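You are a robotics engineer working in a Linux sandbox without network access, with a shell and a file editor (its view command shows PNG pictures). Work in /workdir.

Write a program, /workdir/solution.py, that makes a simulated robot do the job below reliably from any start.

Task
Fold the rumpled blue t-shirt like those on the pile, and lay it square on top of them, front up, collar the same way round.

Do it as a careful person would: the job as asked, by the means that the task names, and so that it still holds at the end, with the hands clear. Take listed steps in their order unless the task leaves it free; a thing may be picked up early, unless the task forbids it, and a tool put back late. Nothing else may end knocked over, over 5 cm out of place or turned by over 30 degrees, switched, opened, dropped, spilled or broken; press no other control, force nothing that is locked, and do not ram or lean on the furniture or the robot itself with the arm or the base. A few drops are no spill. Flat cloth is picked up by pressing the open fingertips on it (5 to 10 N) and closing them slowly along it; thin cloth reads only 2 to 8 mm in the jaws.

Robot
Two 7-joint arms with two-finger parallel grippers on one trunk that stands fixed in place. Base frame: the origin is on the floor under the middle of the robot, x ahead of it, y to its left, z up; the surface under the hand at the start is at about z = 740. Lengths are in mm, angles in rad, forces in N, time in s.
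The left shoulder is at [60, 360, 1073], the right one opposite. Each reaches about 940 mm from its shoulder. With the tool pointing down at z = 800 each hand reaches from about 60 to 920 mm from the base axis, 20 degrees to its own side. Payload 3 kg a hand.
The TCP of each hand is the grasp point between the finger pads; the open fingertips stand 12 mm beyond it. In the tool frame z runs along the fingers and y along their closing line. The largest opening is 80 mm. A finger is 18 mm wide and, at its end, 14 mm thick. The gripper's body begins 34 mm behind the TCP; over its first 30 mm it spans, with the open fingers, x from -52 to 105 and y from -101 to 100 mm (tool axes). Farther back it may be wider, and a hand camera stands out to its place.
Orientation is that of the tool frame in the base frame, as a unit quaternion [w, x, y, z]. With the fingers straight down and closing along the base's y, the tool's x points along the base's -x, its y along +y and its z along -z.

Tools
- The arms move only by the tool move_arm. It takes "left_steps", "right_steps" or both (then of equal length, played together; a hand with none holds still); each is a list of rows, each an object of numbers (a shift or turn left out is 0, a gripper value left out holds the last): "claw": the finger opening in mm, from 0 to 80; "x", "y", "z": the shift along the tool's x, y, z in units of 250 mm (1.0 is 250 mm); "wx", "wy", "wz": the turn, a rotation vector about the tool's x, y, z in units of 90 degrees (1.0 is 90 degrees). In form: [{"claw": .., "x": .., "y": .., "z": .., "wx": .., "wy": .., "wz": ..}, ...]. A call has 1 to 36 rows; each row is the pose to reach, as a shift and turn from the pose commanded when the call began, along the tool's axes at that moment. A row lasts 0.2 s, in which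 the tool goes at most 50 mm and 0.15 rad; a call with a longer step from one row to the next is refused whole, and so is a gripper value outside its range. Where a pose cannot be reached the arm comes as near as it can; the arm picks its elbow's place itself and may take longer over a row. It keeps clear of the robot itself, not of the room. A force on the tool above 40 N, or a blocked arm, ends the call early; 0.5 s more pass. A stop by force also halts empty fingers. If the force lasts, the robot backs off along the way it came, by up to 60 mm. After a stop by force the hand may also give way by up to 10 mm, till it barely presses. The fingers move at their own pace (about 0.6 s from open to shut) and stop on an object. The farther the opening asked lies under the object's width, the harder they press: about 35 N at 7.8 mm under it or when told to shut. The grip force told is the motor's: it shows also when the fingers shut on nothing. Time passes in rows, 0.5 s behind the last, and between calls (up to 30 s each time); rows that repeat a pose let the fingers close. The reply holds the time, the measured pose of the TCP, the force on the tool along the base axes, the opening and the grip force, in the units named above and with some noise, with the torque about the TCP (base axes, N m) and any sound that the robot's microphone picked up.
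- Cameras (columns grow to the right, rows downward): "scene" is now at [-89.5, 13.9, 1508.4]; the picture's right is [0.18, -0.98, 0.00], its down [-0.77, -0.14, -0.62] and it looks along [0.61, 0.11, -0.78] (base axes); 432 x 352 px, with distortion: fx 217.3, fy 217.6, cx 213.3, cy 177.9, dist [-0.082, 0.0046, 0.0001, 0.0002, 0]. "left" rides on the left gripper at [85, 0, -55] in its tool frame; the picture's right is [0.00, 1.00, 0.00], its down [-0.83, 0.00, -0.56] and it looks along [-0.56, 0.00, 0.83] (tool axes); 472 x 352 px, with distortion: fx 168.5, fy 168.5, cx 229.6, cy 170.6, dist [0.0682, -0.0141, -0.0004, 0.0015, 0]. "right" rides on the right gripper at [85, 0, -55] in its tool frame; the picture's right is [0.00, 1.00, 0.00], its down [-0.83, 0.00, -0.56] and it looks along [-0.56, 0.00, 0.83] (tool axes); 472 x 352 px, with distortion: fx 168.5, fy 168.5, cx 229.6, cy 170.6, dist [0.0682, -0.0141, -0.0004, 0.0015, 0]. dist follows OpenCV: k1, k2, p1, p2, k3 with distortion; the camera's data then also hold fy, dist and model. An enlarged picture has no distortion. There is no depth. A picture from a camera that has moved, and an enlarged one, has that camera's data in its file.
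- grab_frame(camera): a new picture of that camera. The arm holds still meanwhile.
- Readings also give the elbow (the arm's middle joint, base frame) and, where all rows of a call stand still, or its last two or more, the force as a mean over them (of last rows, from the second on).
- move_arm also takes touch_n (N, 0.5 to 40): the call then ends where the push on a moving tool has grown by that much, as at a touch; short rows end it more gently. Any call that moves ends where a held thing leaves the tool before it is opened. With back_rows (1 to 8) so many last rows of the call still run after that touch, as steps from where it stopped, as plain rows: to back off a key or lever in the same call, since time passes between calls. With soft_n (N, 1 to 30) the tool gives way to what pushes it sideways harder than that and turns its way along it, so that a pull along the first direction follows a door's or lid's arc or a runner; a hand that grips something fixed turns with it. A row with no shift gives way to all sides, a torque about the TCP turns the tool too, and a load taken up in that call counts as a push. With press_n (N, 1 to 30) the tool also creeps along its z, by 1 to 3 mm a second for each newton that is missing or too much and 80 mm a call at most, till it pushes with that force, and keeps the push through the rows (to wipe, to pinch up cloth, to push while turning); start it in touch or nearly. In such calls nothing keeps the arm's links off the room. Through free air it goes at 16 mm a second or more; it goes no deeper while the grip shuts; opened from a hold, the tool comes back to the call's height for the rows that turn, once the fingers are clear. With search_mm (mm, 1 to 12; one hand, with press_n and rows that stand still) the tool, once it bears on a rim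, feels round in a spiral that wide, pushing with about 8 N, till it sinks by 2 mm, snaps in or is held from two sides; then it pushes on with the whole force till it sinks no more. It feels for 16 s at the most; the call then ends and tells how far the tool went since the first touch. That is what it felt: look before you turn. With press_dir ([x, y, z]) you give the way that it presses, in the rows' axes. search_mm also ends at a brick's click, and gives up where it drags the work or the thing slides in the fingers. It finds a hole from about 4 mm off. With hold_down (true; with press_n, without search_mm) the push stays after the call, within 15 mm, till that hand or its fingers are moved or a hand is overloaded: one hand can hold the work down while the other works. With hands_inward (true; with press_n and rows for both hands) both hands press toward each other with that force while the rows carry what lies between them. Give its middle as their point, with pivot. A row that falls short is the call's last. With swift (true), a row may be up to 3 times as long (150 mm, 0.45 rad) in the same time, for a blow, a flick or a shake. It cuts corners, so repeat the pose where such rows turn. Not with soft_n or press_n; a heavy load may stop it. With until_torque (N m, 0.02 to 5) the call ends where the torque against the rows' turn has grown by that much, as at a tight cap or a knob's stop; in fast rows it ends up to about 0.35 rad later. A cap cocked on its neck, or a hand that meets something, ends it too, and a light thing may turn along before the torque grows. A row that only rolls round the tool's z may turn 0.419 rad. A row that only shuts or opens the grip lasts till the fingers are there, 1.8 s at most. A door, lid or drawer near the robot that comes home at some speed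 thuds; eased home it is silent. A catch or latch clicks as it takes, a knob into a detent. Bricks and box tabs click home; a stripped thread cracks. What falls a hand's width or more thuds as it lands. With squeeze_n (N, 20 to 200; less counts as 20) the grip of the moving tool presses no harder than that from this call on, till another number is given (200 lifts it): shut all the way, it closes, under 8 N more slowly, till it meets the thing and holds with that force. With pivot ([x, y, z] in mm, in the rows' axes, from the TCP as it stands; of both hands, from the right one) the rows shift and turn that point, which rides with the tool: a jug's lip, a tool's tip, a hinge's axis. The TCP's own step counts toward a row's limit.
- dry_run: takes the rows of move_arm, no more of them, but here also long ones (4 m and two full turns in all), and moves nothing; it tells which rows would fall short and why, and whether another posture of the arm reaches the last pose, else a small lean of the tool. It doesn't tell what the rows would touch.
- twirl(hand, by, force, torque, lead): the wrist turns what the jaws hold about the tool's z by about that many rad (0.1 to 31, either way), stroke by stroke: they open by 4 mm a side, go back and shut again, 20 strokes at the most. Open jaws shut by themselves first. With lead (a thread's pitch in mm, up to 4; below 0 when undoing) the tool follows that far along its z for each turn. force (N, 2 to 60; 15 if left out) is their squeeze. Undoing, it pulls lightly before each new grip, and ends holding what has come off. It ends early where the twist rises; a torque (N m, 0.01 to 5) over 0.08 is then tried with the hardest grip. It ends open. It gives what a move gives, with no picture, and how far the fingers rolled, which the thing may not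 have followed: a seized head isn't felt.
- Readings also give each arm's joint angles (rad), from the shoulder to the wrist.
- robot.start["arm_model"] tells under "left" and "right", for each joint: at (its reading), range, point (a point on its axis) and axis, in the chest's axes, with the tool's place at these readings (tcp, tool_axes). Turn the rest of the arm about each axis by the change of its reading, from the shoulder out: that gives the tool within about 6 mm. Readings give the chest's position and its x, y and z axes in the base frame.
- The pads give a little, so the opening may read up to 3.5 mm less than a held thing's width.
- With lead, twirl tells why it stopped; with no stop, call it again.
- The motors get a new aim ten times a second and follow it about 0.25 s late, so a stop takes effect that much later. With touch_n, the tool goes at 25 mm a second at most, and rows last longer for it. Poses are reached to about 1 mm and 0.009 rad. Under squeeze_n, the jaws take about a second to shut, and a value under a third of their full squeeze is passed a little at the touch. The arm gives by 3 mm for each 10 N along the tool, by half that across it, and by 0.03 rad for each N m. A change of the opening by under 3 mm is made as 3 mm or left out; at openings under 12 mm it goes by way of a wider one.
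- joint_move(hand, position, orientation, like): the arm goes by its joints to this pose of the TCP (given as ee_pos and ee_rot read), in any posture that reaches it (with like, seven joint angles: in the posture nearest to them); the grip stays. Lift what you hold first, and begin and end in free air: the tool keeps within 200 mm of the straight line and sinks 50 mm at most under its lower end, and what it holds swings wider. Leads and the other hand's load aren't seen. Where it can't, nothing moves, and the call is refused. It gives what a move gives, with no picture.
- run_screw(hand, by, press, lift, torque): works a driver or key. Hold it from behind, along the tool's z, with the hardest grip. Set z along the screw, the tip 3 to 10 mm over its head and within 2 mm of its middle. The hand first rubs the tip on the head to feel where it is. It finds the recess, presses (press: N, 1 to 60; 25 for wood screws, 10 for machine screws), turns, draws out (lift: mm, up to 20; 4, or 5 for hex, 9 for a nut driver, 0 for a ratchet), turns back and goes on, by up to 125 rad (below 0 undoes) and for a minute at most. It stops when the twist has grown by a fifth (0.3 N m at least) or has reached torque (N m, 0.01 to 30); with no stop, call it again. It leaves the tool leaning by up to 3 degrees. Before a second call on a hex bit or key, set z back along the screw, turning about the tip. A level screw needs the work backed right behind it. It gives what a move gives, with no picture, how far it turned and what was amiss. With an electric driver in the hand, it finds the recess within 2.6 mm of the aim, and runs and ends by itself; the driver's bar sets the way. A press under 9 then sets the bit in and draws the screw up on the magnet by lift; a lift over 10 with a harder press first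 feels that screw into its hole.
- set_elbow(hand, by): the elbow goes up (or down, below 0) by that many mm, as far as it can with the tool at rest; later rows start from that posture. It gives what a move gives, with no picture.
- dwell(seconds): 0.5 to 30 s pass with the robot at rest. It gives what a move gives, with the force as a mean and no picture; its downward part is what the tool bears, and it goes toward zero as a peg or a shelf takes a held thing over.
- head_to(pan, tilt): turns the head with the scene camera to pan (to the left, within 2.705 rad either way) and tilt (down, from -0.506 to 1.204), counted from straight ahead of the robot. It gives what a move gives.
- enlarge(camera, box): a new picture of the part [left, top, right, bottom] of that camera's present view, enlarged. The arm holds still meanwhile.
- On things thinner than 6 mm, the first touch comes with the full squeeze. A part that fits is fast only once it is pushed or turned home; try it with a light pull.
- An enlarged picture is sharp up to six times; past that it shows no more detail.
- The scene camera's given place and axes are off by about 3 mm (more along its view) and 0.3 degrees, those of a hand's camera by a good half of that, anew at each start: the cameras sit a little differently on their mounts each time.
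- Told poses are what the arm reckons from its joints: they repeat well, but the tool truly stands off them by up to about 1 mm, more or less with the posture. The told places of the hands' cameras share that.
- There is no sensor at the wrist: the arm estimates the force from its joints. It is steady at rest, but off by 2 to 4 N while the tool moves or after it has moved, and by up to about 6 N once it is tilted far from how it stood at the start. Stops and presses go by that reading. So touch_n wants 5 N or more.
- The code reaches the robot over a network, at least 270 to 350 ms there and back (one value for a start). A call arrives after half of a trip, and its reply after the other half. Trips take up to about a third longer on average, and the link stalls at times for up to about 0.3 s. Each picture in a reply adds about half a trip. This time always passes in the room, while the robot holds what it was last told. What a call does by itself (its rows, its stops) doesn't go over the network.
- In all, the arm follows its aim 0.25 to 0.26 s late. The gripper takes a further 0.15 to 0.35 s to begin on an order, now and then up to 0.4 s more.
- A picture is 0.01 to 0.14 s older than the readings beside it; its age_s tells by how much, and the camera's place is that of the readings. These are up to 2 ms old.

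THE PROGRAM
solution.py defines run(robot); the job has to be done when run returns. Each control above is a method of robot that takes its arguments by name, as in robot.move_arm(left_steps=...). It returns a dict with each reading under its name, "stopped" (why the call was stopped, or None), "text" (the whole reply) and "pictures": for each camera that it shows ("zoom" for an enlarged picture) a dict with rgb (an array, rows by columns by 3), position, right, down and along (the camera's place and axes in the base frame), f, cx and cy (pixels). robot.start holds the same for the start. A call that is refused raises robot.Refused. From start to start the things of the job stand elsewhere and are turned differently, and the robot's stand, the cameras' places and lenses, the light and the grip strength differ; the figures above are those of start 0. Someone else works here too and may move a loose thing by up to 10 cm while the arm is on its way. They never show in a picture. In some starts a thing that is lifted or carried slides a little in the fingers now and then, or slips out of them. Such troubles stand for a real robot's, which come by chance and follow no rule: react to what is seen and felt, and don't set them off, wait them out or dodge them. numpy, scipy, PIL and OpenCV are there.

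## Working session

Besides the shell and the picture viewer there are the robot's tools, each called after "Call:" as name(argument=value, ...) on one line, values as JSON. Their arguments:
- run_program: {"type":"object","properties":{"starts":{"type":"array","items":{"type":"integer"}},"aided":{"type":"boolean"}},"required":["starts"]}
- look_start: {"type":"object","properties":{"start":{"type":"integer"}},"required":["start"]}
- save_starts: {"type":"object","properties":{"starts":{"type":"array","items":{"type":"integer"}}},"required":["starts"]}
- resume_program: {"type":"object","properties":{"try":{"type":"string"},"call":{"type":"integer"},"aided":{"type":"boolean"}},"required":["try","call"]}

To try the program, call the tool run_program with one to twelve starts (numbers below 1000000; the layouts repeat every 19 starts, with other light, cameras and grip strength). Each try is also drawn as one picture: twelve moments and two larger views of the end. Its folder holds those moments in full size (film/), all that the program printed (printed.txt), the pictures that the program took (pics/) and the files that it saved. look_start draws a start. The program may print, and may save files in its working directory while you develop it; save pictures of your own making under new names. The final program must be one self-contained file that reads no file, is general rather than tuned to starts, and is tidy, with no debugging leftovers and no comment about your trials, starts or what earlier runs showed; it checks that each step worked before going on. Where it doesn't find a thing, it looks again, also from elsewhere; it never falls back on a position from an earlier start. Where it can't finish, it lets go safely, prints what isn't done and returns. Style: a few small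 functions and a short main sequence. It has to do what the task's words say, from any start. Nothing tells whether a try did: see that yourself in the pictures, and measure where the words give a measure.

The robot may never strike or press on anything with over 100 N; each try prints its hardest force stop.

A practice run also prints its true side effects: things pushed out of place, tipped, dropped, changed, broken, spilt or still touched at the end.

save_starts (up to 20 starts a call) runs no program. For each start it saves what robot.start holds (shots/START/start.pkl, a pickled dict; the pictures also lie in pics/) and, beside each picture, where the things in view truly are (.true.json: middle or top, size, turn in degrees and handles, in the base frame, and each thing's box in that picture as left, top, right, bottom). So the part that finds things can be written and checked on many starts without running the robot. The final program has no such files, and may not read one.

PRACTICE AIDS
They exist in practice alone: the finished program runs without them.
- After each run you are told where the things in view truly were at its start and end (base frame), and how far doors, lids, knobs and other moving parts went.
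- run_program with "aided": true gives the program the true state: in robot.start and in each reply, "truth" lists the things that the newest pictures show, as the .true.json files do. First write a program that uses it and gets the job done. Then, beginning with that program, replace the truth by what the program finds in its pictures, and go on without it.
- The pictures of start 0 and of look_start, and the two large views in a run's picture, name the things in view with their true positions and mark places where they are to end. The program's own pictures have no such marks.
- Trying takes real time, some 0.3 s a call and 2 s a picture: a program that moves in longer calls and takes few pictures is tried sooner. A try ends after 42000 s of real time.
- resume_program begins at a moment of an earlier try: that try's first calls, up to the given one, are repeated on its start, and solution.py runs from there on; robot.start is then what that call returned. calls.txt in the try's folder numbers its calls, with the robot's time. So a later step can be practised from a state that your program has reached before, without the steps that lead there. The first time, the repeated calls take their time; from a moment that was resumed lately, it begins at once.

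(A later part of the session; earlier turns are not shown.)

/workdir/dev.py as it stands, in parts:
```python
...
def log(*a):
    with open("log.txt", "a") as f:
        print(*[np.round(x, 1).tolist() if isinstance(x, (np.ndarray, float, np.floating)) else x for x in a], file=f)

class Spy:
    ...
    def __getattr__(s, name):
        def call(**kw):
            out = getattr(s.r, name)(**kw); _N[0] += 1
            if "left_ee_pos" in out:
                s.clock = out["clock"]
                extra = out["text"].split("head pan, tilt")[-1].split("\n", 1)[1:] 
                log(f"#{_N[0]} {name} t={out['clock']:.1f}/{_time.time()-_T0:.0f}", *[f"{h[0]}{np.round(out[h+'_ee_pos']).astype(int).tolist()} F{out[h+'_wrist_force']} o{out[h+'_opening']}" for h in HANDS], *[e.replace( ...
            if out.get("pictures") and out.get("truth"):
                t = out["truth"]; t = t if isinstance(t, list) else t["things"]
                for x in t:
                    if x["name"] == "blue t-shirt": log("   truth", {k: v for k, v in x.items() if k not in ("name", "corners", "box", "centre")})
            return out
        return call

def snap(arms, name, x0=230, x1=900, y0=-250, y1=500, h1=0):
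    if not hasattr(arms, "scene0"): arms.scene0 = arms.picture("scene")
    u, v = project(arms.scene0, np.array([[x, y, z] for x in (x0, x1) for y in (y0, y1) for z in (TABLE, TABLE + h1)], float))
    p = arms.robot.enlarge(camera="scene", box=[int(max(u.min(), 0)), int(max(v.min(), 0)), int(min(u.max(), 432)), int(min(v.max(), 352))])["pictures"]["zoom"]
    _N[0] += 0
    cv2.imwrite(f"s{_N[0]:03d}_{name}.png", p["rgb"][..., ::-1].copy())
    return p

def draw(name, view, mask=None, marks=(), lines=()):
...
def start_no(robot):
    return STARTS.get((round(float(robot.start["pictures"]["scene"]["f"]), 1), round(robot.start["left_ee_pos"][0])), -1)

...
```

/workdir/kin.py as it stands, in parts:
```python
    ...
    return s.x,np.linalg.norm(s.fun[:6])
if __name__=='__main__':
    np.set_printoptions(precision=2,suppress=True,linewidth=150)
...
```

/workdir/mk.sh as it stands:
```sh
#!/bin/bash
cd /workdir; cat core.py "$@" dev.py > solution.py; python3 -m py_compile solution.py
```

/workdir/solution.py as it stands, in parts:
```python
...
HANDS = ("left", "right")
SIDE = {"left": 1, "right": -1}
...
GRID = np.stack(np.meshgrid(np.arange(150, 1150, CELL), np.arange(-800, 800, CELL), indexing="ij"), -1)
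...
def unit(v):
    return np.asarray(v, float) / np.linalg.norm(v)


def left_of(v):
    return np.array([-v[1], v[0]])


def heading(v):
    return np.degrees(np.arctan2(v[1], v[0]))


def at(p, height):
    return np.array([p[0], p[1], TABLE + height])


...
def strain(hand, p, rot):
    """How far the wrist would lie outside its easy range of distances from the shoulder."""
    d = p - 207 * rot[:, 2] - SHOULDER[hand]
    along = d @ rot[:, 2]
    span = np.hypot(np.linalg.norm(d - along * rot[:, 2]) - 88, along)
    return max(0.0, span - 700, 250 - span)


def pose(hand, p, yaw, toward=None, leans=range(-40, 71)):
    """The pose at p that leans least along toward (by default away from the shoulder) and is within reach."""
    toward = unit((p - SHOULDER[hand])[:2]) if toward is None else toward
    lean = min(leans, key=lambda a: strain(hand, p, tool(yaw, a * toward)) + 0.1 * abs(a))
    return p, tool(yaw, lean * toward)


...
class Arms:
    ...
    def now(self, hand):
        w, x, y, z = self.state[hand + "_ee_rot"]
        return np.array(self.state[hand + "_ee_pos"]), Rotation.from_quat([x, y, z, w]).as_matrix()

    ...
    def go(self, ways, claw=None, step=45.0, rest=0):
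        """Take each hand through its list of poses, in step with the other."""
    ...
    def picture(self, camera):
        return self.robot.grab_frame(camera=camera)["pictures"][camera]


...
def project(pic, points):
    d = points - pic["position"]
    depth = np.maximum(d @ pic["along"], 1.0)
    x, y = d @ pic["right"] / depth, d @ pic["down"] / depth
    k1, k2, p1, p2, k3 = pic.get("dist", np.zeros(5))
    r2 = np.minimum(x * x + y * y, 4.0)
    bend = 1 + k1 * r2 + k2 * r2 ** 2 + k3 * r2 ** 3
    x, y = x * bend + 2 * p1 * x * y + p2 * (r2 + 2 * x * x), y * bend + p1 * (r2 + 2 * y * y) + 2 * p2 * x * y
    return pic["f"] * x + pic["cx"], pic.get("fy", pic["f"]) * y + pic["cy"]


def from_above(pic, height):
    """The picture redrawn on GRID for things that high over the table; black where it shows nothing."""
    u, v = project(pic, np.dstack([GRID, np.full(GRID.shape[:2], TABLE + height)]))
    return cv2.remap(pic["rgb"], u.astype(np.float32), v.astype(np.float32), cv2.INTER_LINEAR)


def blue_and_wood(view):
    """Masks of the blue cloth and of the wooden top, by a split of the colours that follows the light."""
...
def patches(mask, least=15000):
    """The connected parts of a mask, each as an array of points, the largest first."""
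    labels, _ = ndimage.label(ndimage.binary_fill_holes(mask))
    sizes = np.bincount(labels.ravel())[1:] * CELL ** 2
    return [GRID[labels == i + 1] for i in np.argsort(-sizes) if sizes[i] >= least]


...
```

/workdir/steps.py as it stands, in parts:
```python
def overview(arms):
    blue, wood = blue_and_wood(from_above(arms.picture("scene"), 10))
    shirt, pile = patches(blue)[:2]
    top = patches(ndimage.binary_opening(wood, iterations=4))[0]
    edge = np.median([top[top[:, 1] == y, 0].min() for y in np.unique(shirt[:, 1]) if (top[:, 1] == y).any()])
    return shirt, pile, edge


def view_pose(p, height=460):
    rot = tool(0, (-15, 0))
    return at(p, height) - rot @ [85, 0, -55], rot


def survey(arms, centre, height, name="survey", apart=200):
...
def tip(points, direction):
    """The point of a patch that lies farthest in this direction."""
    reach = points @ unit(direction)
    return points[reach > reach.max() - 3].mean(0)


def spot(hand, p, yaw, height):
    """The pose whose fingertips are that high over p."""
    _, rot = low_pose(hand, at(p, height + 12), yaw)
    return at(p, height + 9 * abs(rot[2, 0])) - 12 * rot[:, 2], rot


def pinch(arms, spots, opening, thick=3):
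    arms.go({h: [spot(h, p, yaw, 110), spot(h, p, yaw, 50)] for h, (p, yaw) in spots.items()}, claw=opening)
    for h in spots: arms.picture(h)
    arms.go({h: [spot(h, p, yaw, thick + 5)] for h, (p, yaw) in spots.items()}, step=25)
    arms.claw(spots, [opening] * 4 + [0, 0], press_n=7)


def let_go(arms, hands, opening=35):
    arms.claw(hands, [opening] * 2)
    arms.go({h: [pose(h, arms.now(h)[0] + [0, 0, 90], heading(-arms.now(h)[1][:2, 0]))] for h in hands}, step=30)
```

View /workdir/tmp/sheet.png

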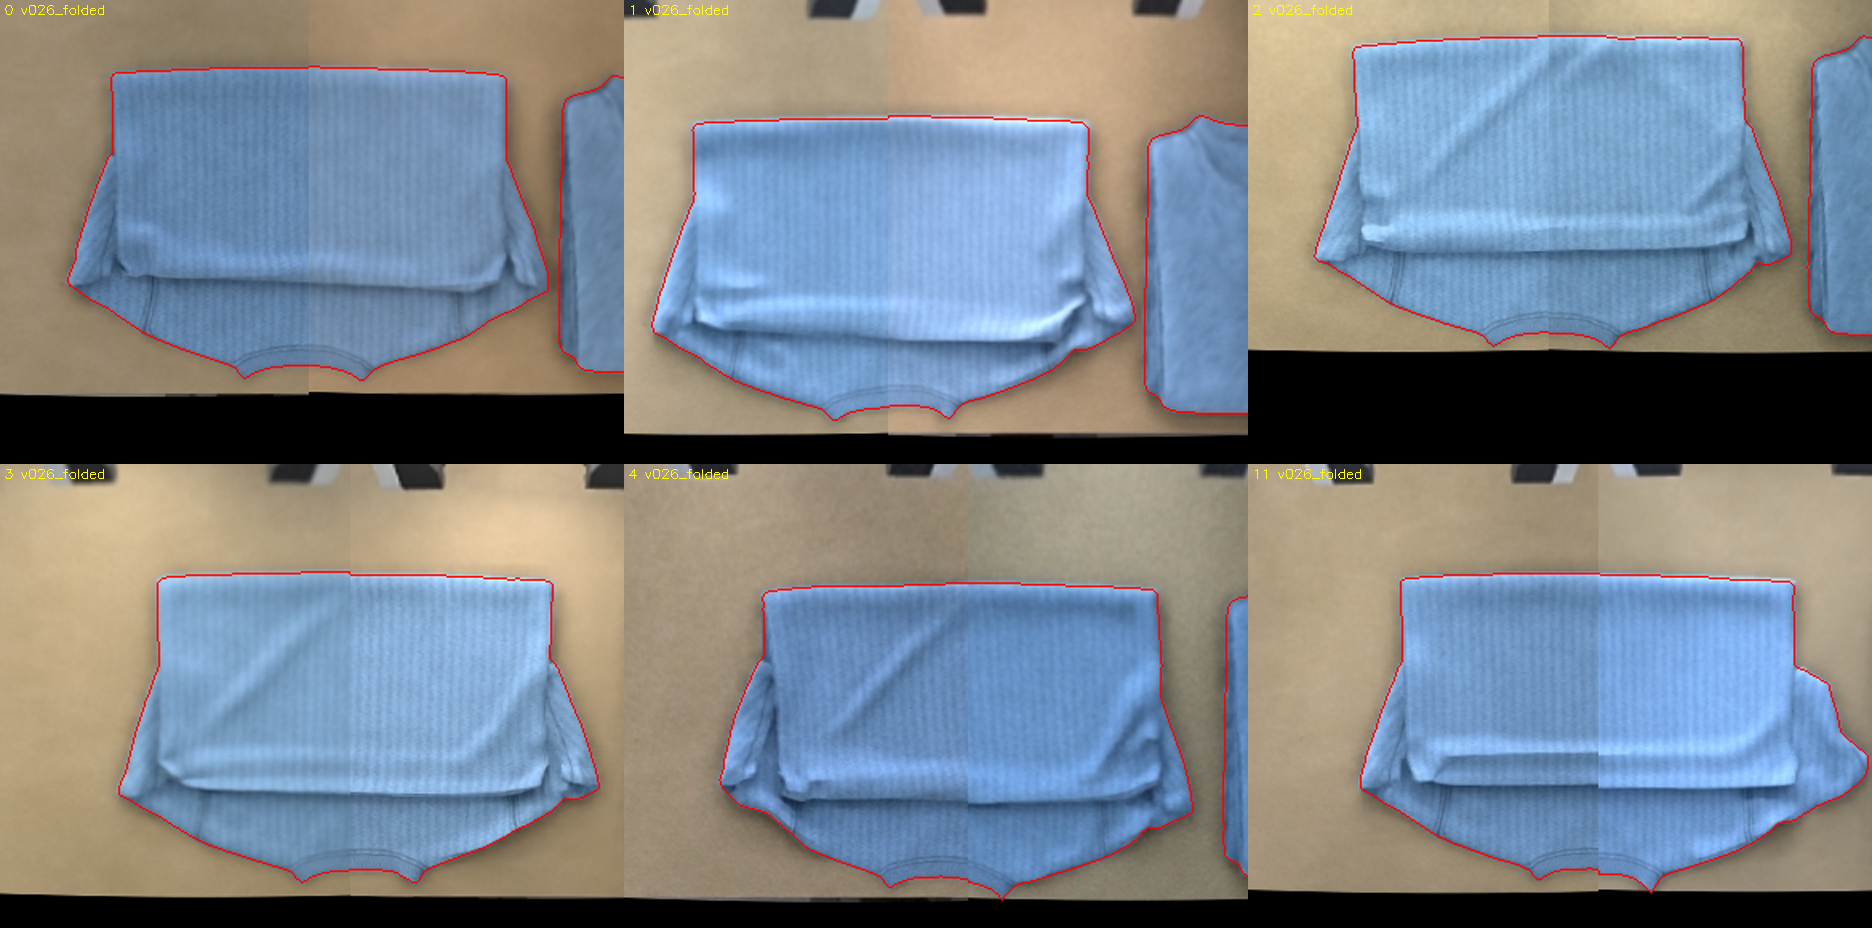

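```bash
cd /workdir; python3 - <<'E'
s=open('dev.py').read()
s=s.replace('''if x["name"] == "blue t-shirt": log("   truth", {k: v for k, v in x.items() if k not in ("name", "corners", "box", "centre")})''','''if x["name"] == "blue t-shirt":
                        d = str({k: v for k, v in x.items() if k not in ("name", "box")}).replace(".0", "").replace("'", "")
                        if d != getattr(s, "d", ""): log("   truth", d)
                        s.__dict__["d"] = d''').replace('getattr(s, "d", "")','s.__dict__.get("d")')
open('dev.py','w').write(s)
E
cat >> steps.py <<'E'


def path(arms, *stations, **options):
    arms.go({h: [s[h] for s in stations] for h in HANDS}, **options)


def far_edge(points):
    """Ends and outward normal of the straight edge of a patch that lies away from the robot."""
    v = np.array([1.0, 0.0])
    for _ in range(2):
        along, across = points @ v, points @ left_of(v)
        strip = along > along.max() - 60
        lo, hi = np.percentile(across[strip], [0.5, 99.5])
        places = np.linspace(lo + 25, hi - 25, 15)
        slope, offset = np.polyfit(places, [along[abs(across - a) < 4].max() for a in places], 1)
        ends = {h: a * left_of(v) + (offset + slope * a) * v for h, a in (("left", hi), ("right", lo))}
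        v = -left_of(unit(ends["left"] - ends["right"]))
    return ends, v


def collar(points, v):
    """The middle between the two tips of the collar, at the end of the patch opposite to v."""
    hull = cv2.convexHull(points.astype(np.float32))[:, 0].astype(float)
    near = hull[hull @ v < (hull @ v).min() + 45]
    middle = np.median(points @ left_of(v))
    tips = [tip(near[s * (near @ left_of(v) - middle) > 0], -v + 0.1 * s * left_of(v)) for s in (1, -1)]
    return (tips[0] + tips[1]) / 2


def fold_side(arms, side, shirt, line, v, corner, diag, opening=44):
    """Fold what lies beyond the line, which runs along v, over onto the shirt."""
    s, other = SIDE[side], HANDS[side == "left"]
    out = s * left_of(v)
    sleeve = tip(shirt, out - 0.3 * v)
    grips = {side: (corner - 10 * out - 12 * v, -s * 45) if diag else (corner - 10 * out - 16 * v, 0),
             other: (sleeve - 18 * out + 10 * v, s * 45)}
    draw("side", survey.view, survey.mask, [g[0] for g in grips.values()] + [corner, sleeve], [(line - 400 * v, line + 400 * v)])
    pinch(arms, {h: (p, heading(v) + yaw) for h, (p, yaw) in grips.items()}, opening, 6)
    ways = {}
    for h, (p, yaw) in grips.items():
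        radius = (p - line) @ out
        slack = 14
        ways[h] = [spot(h, p - out * (radius - (radius - slack * a / np.pi) * np.cos(a)) - v * 5 * a / np.pi, heading(v) + yaw * np.cos(a),
                        3 + 0.8 * radius * np.sin(a) + 18 * a / np.pi) for a in np.linspace(0, np.pi, 9)[1:]]
    arms.go({h: w[:4] for h, w in ways.items()})
    snap(arms, "mid", line[0] - 250, line[0] + 250, line[1] - 300, line[1] + 300, 150)
    arms.go({h: w[4:] for h, w in ways.items()})
    let_go(arms, HANDS)


def frame(points):
    """Middle, long axis (pointing away from the robot), length and width of the rectangle round a patch."""
    box = cv2.boxPoints(cv2.minAreaRect(points.astype(np.float32))).astype(float)
    v = unit(max((box[i] - box[i - 1] for i in range(4)), key=lambda e: unit(e)[0]))
    return box.mean(0), v, np.ptp(points @ v), np.ptp(points @ left_of(v))


def look_at(arms, hand, centre, height, name):
    arms.go({hand: [view_pose(centre)]}, rest=1)
    view = from_above(arms.picture(hand), height); mask = blue_and_wood(view)[0]
    draw(name, view, mask)
    arms.robot.enlarge(camera=hand, box=[110, 20, 360, 220])
    return min(patches(mask), key=lambda p: np.linalg.norm(p - centre, axis=1).min())
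E
cat > ex/e5.py <<'E'

def main(robot):
    arms = Arms(robot); no = start_no(robot)
    shirt, pile, edge = overview(arms)
    shirt = survey(arms, shirt.mean(0) - [40, 0], 10)
    c = {h: tip(shirt, (-1, SIDE[h])) for h in HANDS}
    draw("start", survey.view, survey.mask, c.values())
    u = unit(c["left"] - c["right"]); v = -left_of(u)
    log("corners", c["left"], c["right"], "edge", edge)
    inset = 11
    pinch(arms, {h: (c[h] + inset * unit(v - SIDE[h] * u), heading(v) + SIDE[h] * 45) for h in HANDS}, 40)
    yc = max(pile[:, 1].max() + 325, 20)
    half = [222, 228][no % 2]
    held = lambda x, z, y=yc, half=half: {h: pose(h, at((x, y + SIDE[h] * half), z), SIDE[h] * 45) for h in HANDS}
    m = (c["left"] + c["right"]) / 2
    path(arms, {h: pose(h, arms.now(h)[0] + [20, 0, 50], heading(v) + SIDE[h] * 45) for h in HANDS}, held(m[0] + 150, 300, (m[1] + yc) / 2, 222), held(m[0] + 120, 690), held(edge - 25, 690), rest=2)
    xc = edge + 35
    path(arms, held(edge - 15, 560), held(xc + 250, 420), held(xc + 490, 260))
    snap(arms, "drag", edge - 20, edge + 600, yc - 350, yc + 350)
    path(arms, held(xc + 385, 270), held(xc + 240, 180), held(xc + 130, 60), held(xc + 115, 25), step=35)
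    let_go(arms, HANDS)
    shirt = survey(arms, np.array([xc + 166, yc]), 8)
    ends, v = far_edge(shirt); neck = collar(shirt, v); u = left_of(v)
    log("length", np.ptp(shirt @ v), "width", np.linalg.norm(ends["left"] - ends["right"]), "v", heading(v), "neck off", (neck - (ends["left"] + ends["right"]) / 2) @ u)
    diag = no % 2
    for side in ("right", "left"):
        line = neck + 186 * v + SIDE[side] * 143 * u
        fold_side(arms, side, shirt, line, v, ends[side], diag)
        shirt = survey(arms, neck + 166 * v, 10)
        ends, _ = far_edge(shirt)
        al = (shirt - neck) @ v; ac = SIDE[side] * (shirt - neck) @ u
        log(side, "diag", diag, "edge at", [round(ac[abs(al - a) < 4].max()) for a in (70, 130, 200, 270, 340)])
    draw("package", survey.view, survey.mask, ends.values())
    snap(arms, "package", edge - 20, edge + 500, yc - 250, yc + 250)
    log("package", *frame(shirt))
    pile = look_at(arms, "right", pile.mean(0) - [20, 0], 30, "pile")
    mid, pv, pl, pw = frame(pile); pu = left_of(pv)
    log("pile", mid, heading(pv), pl, pw)
    ends, v = far_edge(shirt); u = left_of(v)
    k = (no // 2) % 3
    yaw, din, dside, w = [(90, 8, 22, 44), (45, 12, 12, 44), (90, 12, 35, 60)][k]
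    log("final variant", k)
    G = {h: ends[h] - din * v - SIDE[h] * dside * u for h in HANDS}
    pinch(arms, {h: (G[h], heading(v) - SIDE[h] * yaw) for h in HANDS}, w, 12)
    half = np.linalg.norm(G["left"] - G["right"]) / 2 - (4 if k == 1 else 0); g = (G["left"] + G["right"]) / 2
    held = lambda p, z, v, yaw=90: {h: pose(h, at(p + SIDE[h] * half * left_of(v), z), heading(v) - SIDE[h] * yaw) for h in HANDS}
    path(arms, held(g - 25 * v, 80, v, yaw), held(g - 170 * v, 270, v), held(g - 270 * v, 450, v), step=40)
    snap(arms, "hang", g[0] - 300, g[0] - 200, g[1] - 250, g[1] + 250, 450)
    far = mid + pv * pl / 2; near = mid - pv * pl / 2
    top = held(far + 10 * pv, 440, pv)
    log("strain", [strain(h, *top[h]) for h in HANDS])
    while max(strain(h, *top[h]) for h in HANDS) > 8:
        far = far - 3 * pv; top = held(far + 10 * pv, 440, pv)
    path(arms, held((g - 270 * v + far) / 2, 470, pv), top, rest=2, step=35)
    snap(arms, "over", mid[0] - 250, mid[0] + 250, mid[1] - 250, mid[1] + 250, 400)
    path(arms, held(far - 30 * pv, 385, pv), held(mid, 225, pv), held(near + 50 * pv, 100, pv, 180 - yaw), held(near + 14 * pv, 66, pv, 180 - yaw), step=30)
    snap(arms, "laid", mid[0] - 250, mid[0] + 250, mid[1] - 250, mid[1] + 250, 50)
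    let_go(arms, HANDS, 44)
    arms.go({"left": [view_pose(np.array([450, 250]))], "right": [view_pose(mid - [20, 0])]})
    done = look_at(arms, "right", mid - [20, 0], 45, "done")
    log("done", *frame(done))
    snap(arms, "done", mid[0] - 220, mid[0] + 220, mid[1] - 180, mid[1] + 180, 60)
E
./mk.sh steps.py ex/e5.py; cat > t2.py <<'E'
exec(open('/workdir/solution.py').read())
import json
def load_pic(path):
    p = {k:(np.array(v) if isinstance(v,list) else v) for k,v in json.load(open(path + ".json")).items()}; p["rgb"] = cv2.imread(path + ".png")[..., ::-1].copy()
    return p
if __name__=='__main__':
  import glob
  for s in (0,1,2,3,4,11):
    fs=[sorted(glob.glob(f'runs/007_start{s}/pics/*_{h}.png'))[-1][:-4] for h in HANDS]
    P=[load_pic(f) for f in fs]; c=(P[0]['position']+P[1]['position'])[:2]/2
    half=GRID[...,1]>c[1]
    mask=np.where(half,*[blue_and_wood(from_above(p,8))[0] for p in P])
    shirt=min(patches(mask), key=lambda p: np.linalg.norm(p - c, axis=1).min())
    ends,v=far_edge(shirt); print(s,{h:e.round() for h,e in ends.items()},round(heading(v),1),collar(shirt,v).round())
E
python3 t2.py
```

```text
0 {'left': array([712., 316.]), 'right': array([ 710., -172.])} -0.3 [326.  81.]
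1 {'left': array([648., 370.]), 'right': array([ 651., -120.])} 0.3 [276. 124.]
2 {'left': array([746., 325.]), 'right': array([ 753., -157.])} 0.9 [367.  80.]
3 {'left': array([662., 260.]), 'right': array([ 656., -229.])} -0.7 [277.  12.]
4 {'left': array([646., 282.]), 'right': array([ 647., -206.])} 0.1 [263.  56.]
11 {'left': array([661., 266.]), 'right': array([ 656., -221.])} -0.7 [273.  26.]
```

```bash
cd /workdir && cat core.py && cat steps.py
```

```text
import cv2
import numpy as np
from scipy import ndimage
from scipy.spatial.transform import Rotation

HANDS = ("left", "right")
SIDE = {"left": 1, "right": -1}
SHOULDER = {"left": np.array([60.0, 360.0, 1073.0]), "right": np.array([60.0, -360.0, 1073.0])}
DOWN = np.diag([-1.0, 1.0, -1.0])
TABLE = 740.0
CELL = 2.0
GRID = np.stack(np.meshgrid(np.arange(150, 1150, CELL), np.arange(-800, 800, CELL), indexing="ij"), -1)


class Failed(Exception):
    """A step did not work."""


def unit(v):
    return np.asarray(v, float) / np.linalg.norm(v)


def left_of(v):
    return np.array([-v[1], v[0]])


def heading(v):
    return np.degrees(np.arctan2(v[1], v[0]))


def at(p, height):
    return np.array([p[0], p[1], TABLE + height])


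# ---------------------------------------------------------------- arms

def tool(yaw=0.0, lean=(0.0, 0.0)):
    """Fingers down, turned by yaw, then swung toward the level vector lean by its length (degrees)."""
    turn = Rotation.from_rotvec([lean[1], -lean[0], 0.0], degrees=True) * Rotation.from_euler("z", yaw, degrees=True)
    return turn.as_matrix() @ DOWN


def strain(hand, p, rot):
    """How far the wrist would lie outside its easy range of distances from the shoulder."""
    d = p - 207 * rot[:, 2] - SHOULDER[hand]
    along = d @ rot[:, 2]
    span = np.hypot(np.linalg.norm(d - along * rot[:, 2]) - 88, along)
    return max(0.0, span - 700, 250 - span)


def pose(hand, p, yaw, toward=None, leans=range(-40, 71)):
    """The pose at p that leans least along toward (by default away from the shoulder) and is within reach."""
    toward = unit((p - SHOULDER[hand])[:2]) if toward is None else toward
    lean = min(leans, key=lambda a: strain(hand, p, tool(yaw, a * toward)) + 0.1 * abs(a))
    return p, tool(yaw, lean * toward)


def low_pose(hand, p, yaw):
    """As pose, but with both fingertips level and the hand's camera clear of the table."""
    return pose(hand, p, yaw, tool(yaw)[:2, 0], range(-24, 41))


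class Arms:
    def __init__(self, robot):
        self.robot, self.state = robot, robot.start

    def now(self, hand):
        w, x, y, z = self.state[hand + "_ee_rot"]
        return np.array(self.state[hand + "_ee_pos"]), Rotation.from_quat([x, y, z, w]).as_matrix()

    def rows(self, hand, track):
        p0, r0 = self.now(hand)
        rows = []
        for p, rot, claw in track:
            step = [*(r0.T @ (p - p0) / 250), *(Rotation.from_matrix(r0.T @ rot).as_rotvec() / (np.pi / 2))]
            rows.append(dict(zip(("x", "y", "z", "wx", "wy", "wz"), map(float, step))))
            if claw is not None:
                rows[-1]["claw"] = float(claw)
        return rows

    def play(self, tracks, **options):
        self.state = self.robot.move_arm(**{h + "_steps": self.rows(h, t) for h, t in tracks.items()}, **options)

    def go(self, ways, claw=None, step=45.0, rest=0):
        """Take each hand through its list of poses, in step with the other."""
        tracks = {h: [(*self.now(h), claw)] for h in ways}
        for goals in zip(*ways.values()):
            legs = {h: (*tracks[h][-1][:2], p, Rotation.from_matrix(tracks[h][-1][1].T @ rot).as_rotvec())
                    for h, (p, rot) in zip(ways, goals)}
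            n = 1 + int(max(max(np.linalg.norm(p - p0) / step, np.linalg.norm(w) / 0.135) for p0, _, p, w in legs.values()))
            for h, (p0, r0, p, w) in legs.items():
                tracks[h] += [(p0 + (p - p0) * k, r0 @ Rotation.from_rotvec(w * k).as_matrix(), claw)
                              for k in np.arange(1, n + 1) / n]
        tracks = {h: t[1:] + t[-1:] * rest for h, t in tracks.items()}
        for i in range(0, len(next(iter(tracks.values()))), 22):
            part = {h: t[i:i + 22] for h, t in tracks.items()}
            self.play(part)
            miss = max(np.linalg.norm(self.now(h)[0] - t[-1][0]) for h, t in part.items())
            if self.state["stopped"] or miss > 25:
                raise Failed(self.state["stopped"] or "a hand fell %.0f mm short" % miss)

    def claw(self, hands, openings, **options):
        self.play({h: [(*self.now(h), w) for w in openings] for h in hands}, **options)

    def picture(self, camera):
        return self.robot.grab_frame(camera=camera)["pictures"][camera]


# ---------------------------------------------------------------- pictures

def project(pic, points):
    d = points - pic["position"]
    depth = np.maximum(d @ pic["along"], 1.0)
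    x, y = d @ pic["right"] / depth, d @ pic["down"] / depth
    k1, k2, p1, p2, k3 = pic.get("dist", np.zeros(5))
    r2 = np.minimum(x * x + y * y, 4.0)
    bend = 1 + k1 * r2 + k2 * r2 ** 2 + k3 * r2 ** 3
    x, y = x * bend + 2 * p1 * x * y + p2 * (r2 + 2 * x * x), y * bend + p1 * (r2 + 2 * y * y) + 2 * p2 * x * y
    return pic["f"] * x + pic["cx"], pic.get("fy", pic["f"]) * y + pic["cy"]


def from_above(pic, height):
    """The picture redrawn on GRID for things that high over the table; black where it shows nothing."""
    u, v = project(pic, np.dstack([GRID, np.full(GRID.shape[:2], TABLE + height)]))
    return cv2.remap(pic["rgb"], u.astype(np.float32), v.astype(np.float32), cv2.INTER_LINEAR)


def blue_and_wood(view):
    """Masks of the blue cloth and of the wooden top, by a split of the colours that follows the light."""
    rgb = cv2.GaussianBlur(view.astype(np.float32), (0, 0), 0.8)
    tint = (rgb[..., 2] - rgb[..., 0]) / (rgb[..., 2] + rgb[..., 0] + 20)
    lit = tint[rgb.sum(-1) > 150]
    blue, wood = np.percentile(lit, 97), np.percentile(lit, 10)
    share = (tint - wood) / (blue - wood)
    core = ndimage.binary_opening(share > 0.75, iterations=3)
    return ndimage.binary_dilation(core, iterations=4, mask=share > 0.5), share < 0.25


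def patches(mask, least=15000):
    """The connected parts of a mask, each as an array of points, the largest first."""
    labels, _ = ndimage.label(ndimage.binary_fill_holes(mask))
    sizes = np.bincount(labels.ravel())[1:] * CELL ** 2
    return [GRID[labels == i + 1] for i in np.argsort(-sizes) if sizes[i] >= least]


def overview(arms):
    blue, wood = blue_and_wood(from_above(arms.picture("scene"), 10))
    shirt, pile = patches(blue)[:2]
    top = patches(ndimage.binary_opening(wood, iterations=4))[0]
    edge = np.median([top[top[:, 1] == y, 0].min() for y in np.unique(shirt[:, 1]) if (top[:, 1] == y).any()])
    return shirt, pile, edge


def view_pose(p, height=460):
    rot = tool(0, (-15, 0))
    return at(p, height) - rot @ [85, 0, -55], rot


def survey(arms, centre, height, name="survey", apart=200):
    arms.go({h: [view_pose(centre + [0, SIDE[h] * apart])] for h in HANDS}, rest=1)
    views = [from_above(arms.picture(h), height) for h in HANDS]
    half = GRID[..., 1] > centre[1]
    mask = np.where(half, *[blue_and_wood(v)[0] for v in views])
    survey.view = np.where(half[..., None], *views); survey.mask = mask
    return min(patches(mask), key=lambda p: np.linalg.norm(p - centre, axis=1).min())


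def tip(points, direction):
    """The point of a patch that lies farthest in this direction."""
    reach = points @ unit(direction)
    return points[reach > reach.max() - 3].mean(0)


def spot(hand, p, yaw, height):
    """The pose whose fingertips are that high over p."""
    _, rot = low_pose(hand, at(p, height + 12), yaw)
    return at(p, height + 9 * abs(rot[2, 0])) - 12 * rot[:, 2], rot


def pinch(arms, spots, opening, thick=3):
    arms.go({h: [spot(h, p, yaw, 110), spot(h, p, yaw, 50)] for h, (p, yaw) in spots.items()}, claw=opening)
    for h in spots: arms.picture(h)
    arms.go({h: [spot(h, p, yaw, thick + 5)] for h, (p, yaw) in spots.items()}, step=25)
    arms.claw(spots, [opening] * 4 + [0, 0], press_n=7)


def let_go(arms, hands, opening=35):
    arms.claw(hands, [opening] * 2)
    arms.go({h: [pose(h, arms.now(h)[0] + [0, 0, 90], heading(-arms.now(h)[1][:2, 0]))] for h in hands}, step=30)


def path(arms, *stations, **options):
    arms.go({h: [s[h] for s in stations] for h in HANDS}, **options)


def far_edge(points):
    """Ends and outward normal of the straight edge of a patch that lies away from the robot."""
    v = np.array([1.0, 0.0])
    for _ in range(2):
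        along, across = points @ v, points @ left_of(v)
        strip = along > along.max() - 60
        lo, hi = np.percentile(across[strip], [0.5, 99.5])
        places = np.linspace(lo + 25, hi - 25, 15)
        slope, offset = np.polyfit(places, [along[abs(across - a) < 4].max() for a in places], 1)
        ends = {h: a * left_of(v) + (offset + slope * a) * v for h, a in (("left", hi), ("right", lo))}
        v = -left_of(unit(ends["left"] - ends["right"]))
    return ends, v


def collar(points, v):
    """The middle between the two tips of the collar, at the end of the patch opposite to v."""
    hull = cv2.convexHull(points.astype(np.float32))[:, 0].astype(float)
    near = hull[hull @ v < (hull @ v).min() + 45]
    middle = np.median(points @ left_of(v))
    tips = [tip(near[s * (near @ left_of(v) - middle) > 0], -v + 0.1 * s * left_of(v)) for s in (1, -1)]
    return (tips[0] + tips[1]) / 2


def fold_side(arms, side, shirt, line, v, corner, diag, opening=44):
    """Fold what lies beyond the line, which runs along v, over onto the shirt."""
    s, other = SIDE[side], HANDS[side == "left"]
    out = s * left_of(v)
    sleeve = tip(shirt, out - 0.3 * v)
    grips = {side: (corner - 10 * out - 12 * v, -s * 45) if diag else (corner - 10 * out - 16 * v, 0),
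             other: (sleeve - 18 * out + 10 * v, s * 45)}
    draw("side", survey.view, survey.mask, [g[0] for g in grips.values()] + [corner, sleeve], [(line - 400 * v, line + 400 * v)])
    pinch(arms, {h: (p, heading(v) + yaw) for h, (p, yaw) in grips.items()}, opening, 6)
    ways = {}
    for h, (p, yaw) in grips.items():
        radius = (p - line) @ out
        slack = 14
        ways[h] = [spot(h, p - out * (radius - (radius - slack * a / np.pi) * np.cos(a)) - v * 5 * a / np.pi, heading(v) + yaw * np.cos(a),
                        3 + 0.8 * radius * np.sin(a) + 18 * a / np.pi) for a in np.linspace(0, np.pi, 9)[1:]]
    arms.go({h: w[:4] for h, w in ways.items()})
    snap(arms, "mid", line[0] - 250, line[0] + 250, line[1] - 300, line[1] + 300, 150)
    arms.go({h: w[4:] for h, w in ways.items()})
    let_go(arms, HANDS)


def frame(points):
    """Middle, long axis (pointing away from the robot), length and width of the rectangle round a patch."""
    box = cv2.boxPoints(cv2.minAreaRect(points.astype(np.float32))).astype(float)
    v = unit(max((box[i] - box[i - 1] for i in range(4)), key=lambda e: unit(e)[0]))
    return box.mean(0), v, np.ptp(points @ v), np.ptp(points @ left_of(v))


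def look_at(arms, hand, centre, height, name):
    arms.go({hand: [view_pose(centre)]}, rest=1)
    view = from_above(arms.picture(hand), height); mask = blue_and_wood(view)[0]
    draw(name, view, mask)
    arms.robot.enlarge(camera=hand, box=[110, 20, 360, 220])
    return min(patches(mask), key=lambda p: np.linalg.norm(p - centre, axis=1).min())
```

```bash
cd /workdir && cat ex/e5.py && cat dev.py && cat mk.sh && cat sh.py && ls runs | tail -20
```

```text
def main(robot):
    arms = Arms(robot); no = start_no(robot)
    shirt, pile, edge = overview(arms)
    shirt = survey(arms, shirt.mean(0) - [40, 0], 10)
    c = {h: tip(shirt, (-1, SIDE[h])) for h in HANDS}
    draw("start", survey.view, survey.mask, c.values())
    u = unit(c["left"] - c["right"]); v = -left_of(u)
    log("corners", c["left"], c["right"], "edge", edge)
    inset = 11
    pinch(arms, {h: (c[h] + inset * unit(v - SIDE[h] * u), heading(v) + SIDE[h] * 45) for h in HANDS}, 40)
    yc = max(pile[:, 1].max() + 325, 20)
    half = [222, 228][no % 2]
    held = lambda x, z, y=yc, half=half: {h: pose(h, at((x, y + SIDE[h] * half), z), SIDE[h] * 45) for h in HANDS}
    m = (c["left"] + c["right"]) / 2
    path(arms, {h: pose(h, arms.now(h)[0] + [20, 0, 50], heading(v) + SIDE[h] * 45) for h in HANDS}, held(m[0] + 150, 300, (m[1] + yc) / 2, 222), held(m[0] + 120, 690), held(edge - 25, 690), rest=2)
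    xc = edge + 35
    path(arms, held(edge - 15, 560), held(xc + 250, 420), held(xc + 490, 260))
    snap(arms, "drag", edge - 20, edge + 600, yc - 350, yc + 350)
    path(arms, held(xc + 385, 270), held(xc + 240, 180), held(xc + 130, 60), held(xc + 115, 25), step=35)
    let_go(arms, HANDS)
    shirt = survey(arms, np.array([xc + 166, yc]), 8)
    ends, v = far_edge(shirt); neck = collar(shirt, v); u = left_of(v)
    log("length", np.ptp(shirt @ v), "width", np.linalg.norm(ends["left"] - ends["right"]), "v", heading(v), "neck off", (neck - (ends["left"] + ends["right"]) / 2) @ u)
    diag = no % 2
    for side in ("right", "left"):
        line = neck + 186 * v + SIDE[side] * 143 * u
        fold_side(arms, side, shirt, line, v, ends[side], diag)
        shirt = survey(arms, neck + 166 * v, 10)
        ends, _ = far_edge(shirt)
        al = (shirt - neck) @ v; ac = SIDE[side] * (shirt - neck) @ u
        log(side, "diag", diag, "edge at", [round(ac[abs(al - a) < 4].max()) for a in (70, 130, 200, 270, 340)])
    draw("package", survey.view, survey.mask, ends.values())
    snap(arms, "package", edge - 20, edge + 500, yc - 250, yc + 250)
    log("package", *frame(shirt))
    pile = look_at(arms, "right", pile.mean(0) - [20, 0], 30, "pile")
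    mid, pv, pl, pw = frame(pile); pu = left_of(pv)
    log("pile", mid, heading(pv), pl, pw)
    ends, v = far_edge(shirt); u = left_of(v)
    k = (no // 2) % 3
    yaw, din, dside, w = [(90, 8, 22, 44), (45, 12, 12, 44), (90, 12, 35, 60)][k]
    log("final variant", k)
    G = {h: ends[h] - din * v - SIDE[h] * dside * u for h in HANDS}
    pinch(arms, {h: (G[h], heading(v) - SIDE[h] * yaw) for h in HANDS}, w, 12)
    half = np.linalg.norm(G["left"] - G["right"]) / 2 - (4 if k == 1 else 0); g = (G["left"] + G["right"]) / 2
    held = lambda p, z, v, yaw=90: {h: pose(h, at(p + SIDE[h] * half * left_of(v), z), heading(v) - SIDE[h] * yaw) for h in HANDS}
    path(arms, held(g - 25 * v, 80, v, yaw), held(g - 170 * v, 270, v), held(g - 270 * v, 450, v), step=40)
    snap(arms, "hang", g[0] - 300, g[0] - 200, g[1] - 250, g[1] + 250, 450)
    far = mid + pv * pl / 2; near = mid - pv * pl / 2
    top = held(far + 10 * pv, 440, pv)
    log("strain", [strain(h, *top[h]) for h in HANDS])
    while max(strain(h, *top[h]) for h in HANDS) > 8:
        far = far - 3 * pv; top = held(far + 10 * pv, 440, pv)
    path(arms, held((g - 270 * v + far) / 2, 470, pv), top, rest=2, step=35)
    snap(arms, "over", mid[0] - 250, mid[0] + 250, mid[1] - 250, mid[1] + 250, 400)
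    path(arms, held(far - 30 * pv, 385, pv), held(mid, 225, pv), held(near + 50 * pv, 100, pv, 180 - yaw), held(near + 14 * pv, 66, pv, 180 - yaw), step=30)
    snap(arms, "laid", mid[0] - 250, mid[0] + 250, mid[1] - 250, mid[1] + 250, 50)
    let_go(arms, HANDS, 44)
    arms.go({"left": [view_pose(np.array([450, 250]))], "right": [view_pose(mid - [20, 0])]})
    done = look_at(arms, "right", mid - [20, 0], 45, "done")
    log("done", *frame(done))
    snap(arms, "done", mid[0] - 220, mid[0] + 220, mid[1] - 180, mid[1] + 180, 60)


# ---------------------------------------------------------------- dev hooks
import time as _time, pickle as _pickle, traceback as _tb
_T0 = _time.time(); _N = [0]
def log(*a):
    with open("log.txt", "a") as f:
        print(*[np.round(x, 1).tolist() if isinstance(x, (np.ndarray, float, np.floating)) else x for x in a], file=f)

class Spy:
    def __init__(s, r): s.r = r; s.start = r.start; s.Refused = r.Refused; s.clock = r.start.get("clock", 0)
    def __getattr__(s, name):
        def call(**kw):
            out = getattr(s.r, name)(**kw); _N[0] += 1
            if "left_ee_pos" in out:
                s.clock = out["clock"]
                extra = out["text"].split("head pan, tilt")[-1].split("\n", 1)[1:] 
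                log(f"#{_N[0]} {name} t={out['clock']:.1f}/{_time.time()-_T0:.0f}", *[f"{h[0]}{np.round(out[h+'_ee_pos']).astype(int).tolist()} F{out[h+'_wrist_force']} o{out[h+'_opening']}" for h in HANDS], *[e.replace("\n", " | ")[:300] for e in extra])
            if out.get("pictures") and out.get("truth"):
                t = out["truth"]; t = t if isinstance(t, list) else t["things"]
                for x in t:
                    if x["name"] == "blue t-shirt":
                        d = str({k: v for k, v in x.items() if k not in ("name", "box")}).replace(".0", "").replace("'", "")
                        if d != s.__dict__.get("d"): log("   truth", d)
                        s.__dict__["d"] = d
            return out
        return call

def snap(arms, name, x0=230, x1=900, y0=-250, y1=500, h1=0):
    if not hasattr(arms, "scene0"): arms.scene0 = arms.picture("scene")
    u, v = project(arms.scene0, np.array([[x, y, z] for x in (x0, x1) for y in (y0, y1) for z in (TABLE, TABLE + h1)], float))
    p = arms.robot.enlarge(camera="scene", box=[int(max(u.min(), 0)), int(max(v.min(), 0)), int(min(u.max(), 432)), int(min(v.max(), 352))])["pictures"]["zoom"]
    _N[0] += 0
    cv2.imwrite(f"s{_N[0]:03d}_{name}.png", p["rgb"][..., ::-1].copy())
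    return p

def draw(name, view, mask=None, marks=(), lines=()):
    o = view.copy()
    if mask is not None:
        cs, _ = cv2.findContours(mask.astype(np.uint8), cv2.RETR_LIST, cv2.CHAIN_APPROX_NONE); cv2.drawContours(o, cs, -1, (255, 0, 0), 1)
    px = lambda p: (int(round((p[1] - GRID[0, 0, 1]) / CELL)), int(round((p[0] - GRID[0, 0, 0]) / CELL)))
    for p in marks: cv2.circle(o, px(p), 2, (255, 255, 0), -1)
    for a, b in lines: cv2.line(o, px(a), px(b), (0, 255, 0), 1)
    cv2.imwrite(f"v{_N[0]:03d}_{name}.png", np.ascontiguousarray(o[::-1, ::-1, ::-1]))

def start_no(robot):
    return STARTS.get((round(float(robot.start["pictures"]["scene"]["f"]), 1), round(robot.start["left_ee_pos"][0])), -1)

def run(robot):
    try:
        main(Spy(robot))
    except Exception as e:
        log(_tb.format_exc()); print("EXC", repr(e)[:200])
STARTS = {(217.3, 499): 0, (243.0, 429): 1, (220.1, 611): 2, (228.1, 511): 3, (234.6, 554): 4, (205.6, 610): 5, (237.3, 487): 6, (248.8, 595): 7, (253.9, 463): 8, (224.4, 513): 9, (209.0, 462): 10, (229.5, 515): 11, (209.5, 639): 12, (231.9, 628): 13, (237.6, 457): 14, (246.5, 512): 15, (250.2, 593): 16, (208.2, 528): 17, (228.7, 501): 18, (219.1, 474): 19}
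#!/bin/bash
cd /workdir; cat core.py "$@" dev.py > solution.py; python3 -m py_compile solution.py
import sys,glob,cv2,numpy as np,os,re
# sh.py run regex cols scale [crop r0 r1 c0 c1]
runs=sorted(glob.glob(f'/workdir/runs/{sys.argv[1]}*'),key=lambda r:[int(x) for x in re.findall(r'\d+',os.path.basename(r))])
cols=int(sys.argv[3]); sc=float(sys.argv[4]); ims=[]
for run in runs:
  for f in sorted(glob.glob(run+'/*.png'))+sorted(glob.glob(run+'/pics/*.png')):
    if not re.search(sys.argv[2],f[len(run)+1:]): continue
    im=cv2.imread(f)
    if os.path.basename(f).startswith('v'):
        x0,x1,y0,y1=map(int,sys.argv[5:9]) if len(sys.argv)>5 else (200,900,-350,550)
        im=im[(1150-x1)//2:(1150-x0)//2,(800-y1)//2:(800-y0)//2]
    im=cv2.resize(im,None,fx=sc,fy=sc,interpolation=cv2.INTER_CUBIC if sc>1 else cv2.INTER_AREA)
    cv2.putText(im,os.path.basename(run)[4:].replace('start','')+' '+os.path.basename(f)[:-4],(4,14),0,0.45,(0,255,255),1); ims.append(im)
H=max(i.shape[0] for i in ims); W=max(i.shape[1] for i in ims)
ims=[cv2.copyMakeBorder(i,0,H-i.shape[0],0,W-i.shape[1],0) for i in ims]
while len(ims)%cols: ims.append(np.zeros_like(ims[0]))
cv2.imwrite('/workdir/tmp/sheet.png',np.vstack([np.hstack(ims[i:i+cols]) for i in range(0,len(ims),cols)]))
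005_start0
005_start19
006_start0
006_start1
006_start10
006_start11
006_start2
006_start3
006_start4
006_start5
006_start6
006_start7
006_start8
006_start9
007_start0
007_start1
007_start11
007_start2
007_start3
007_start4
```

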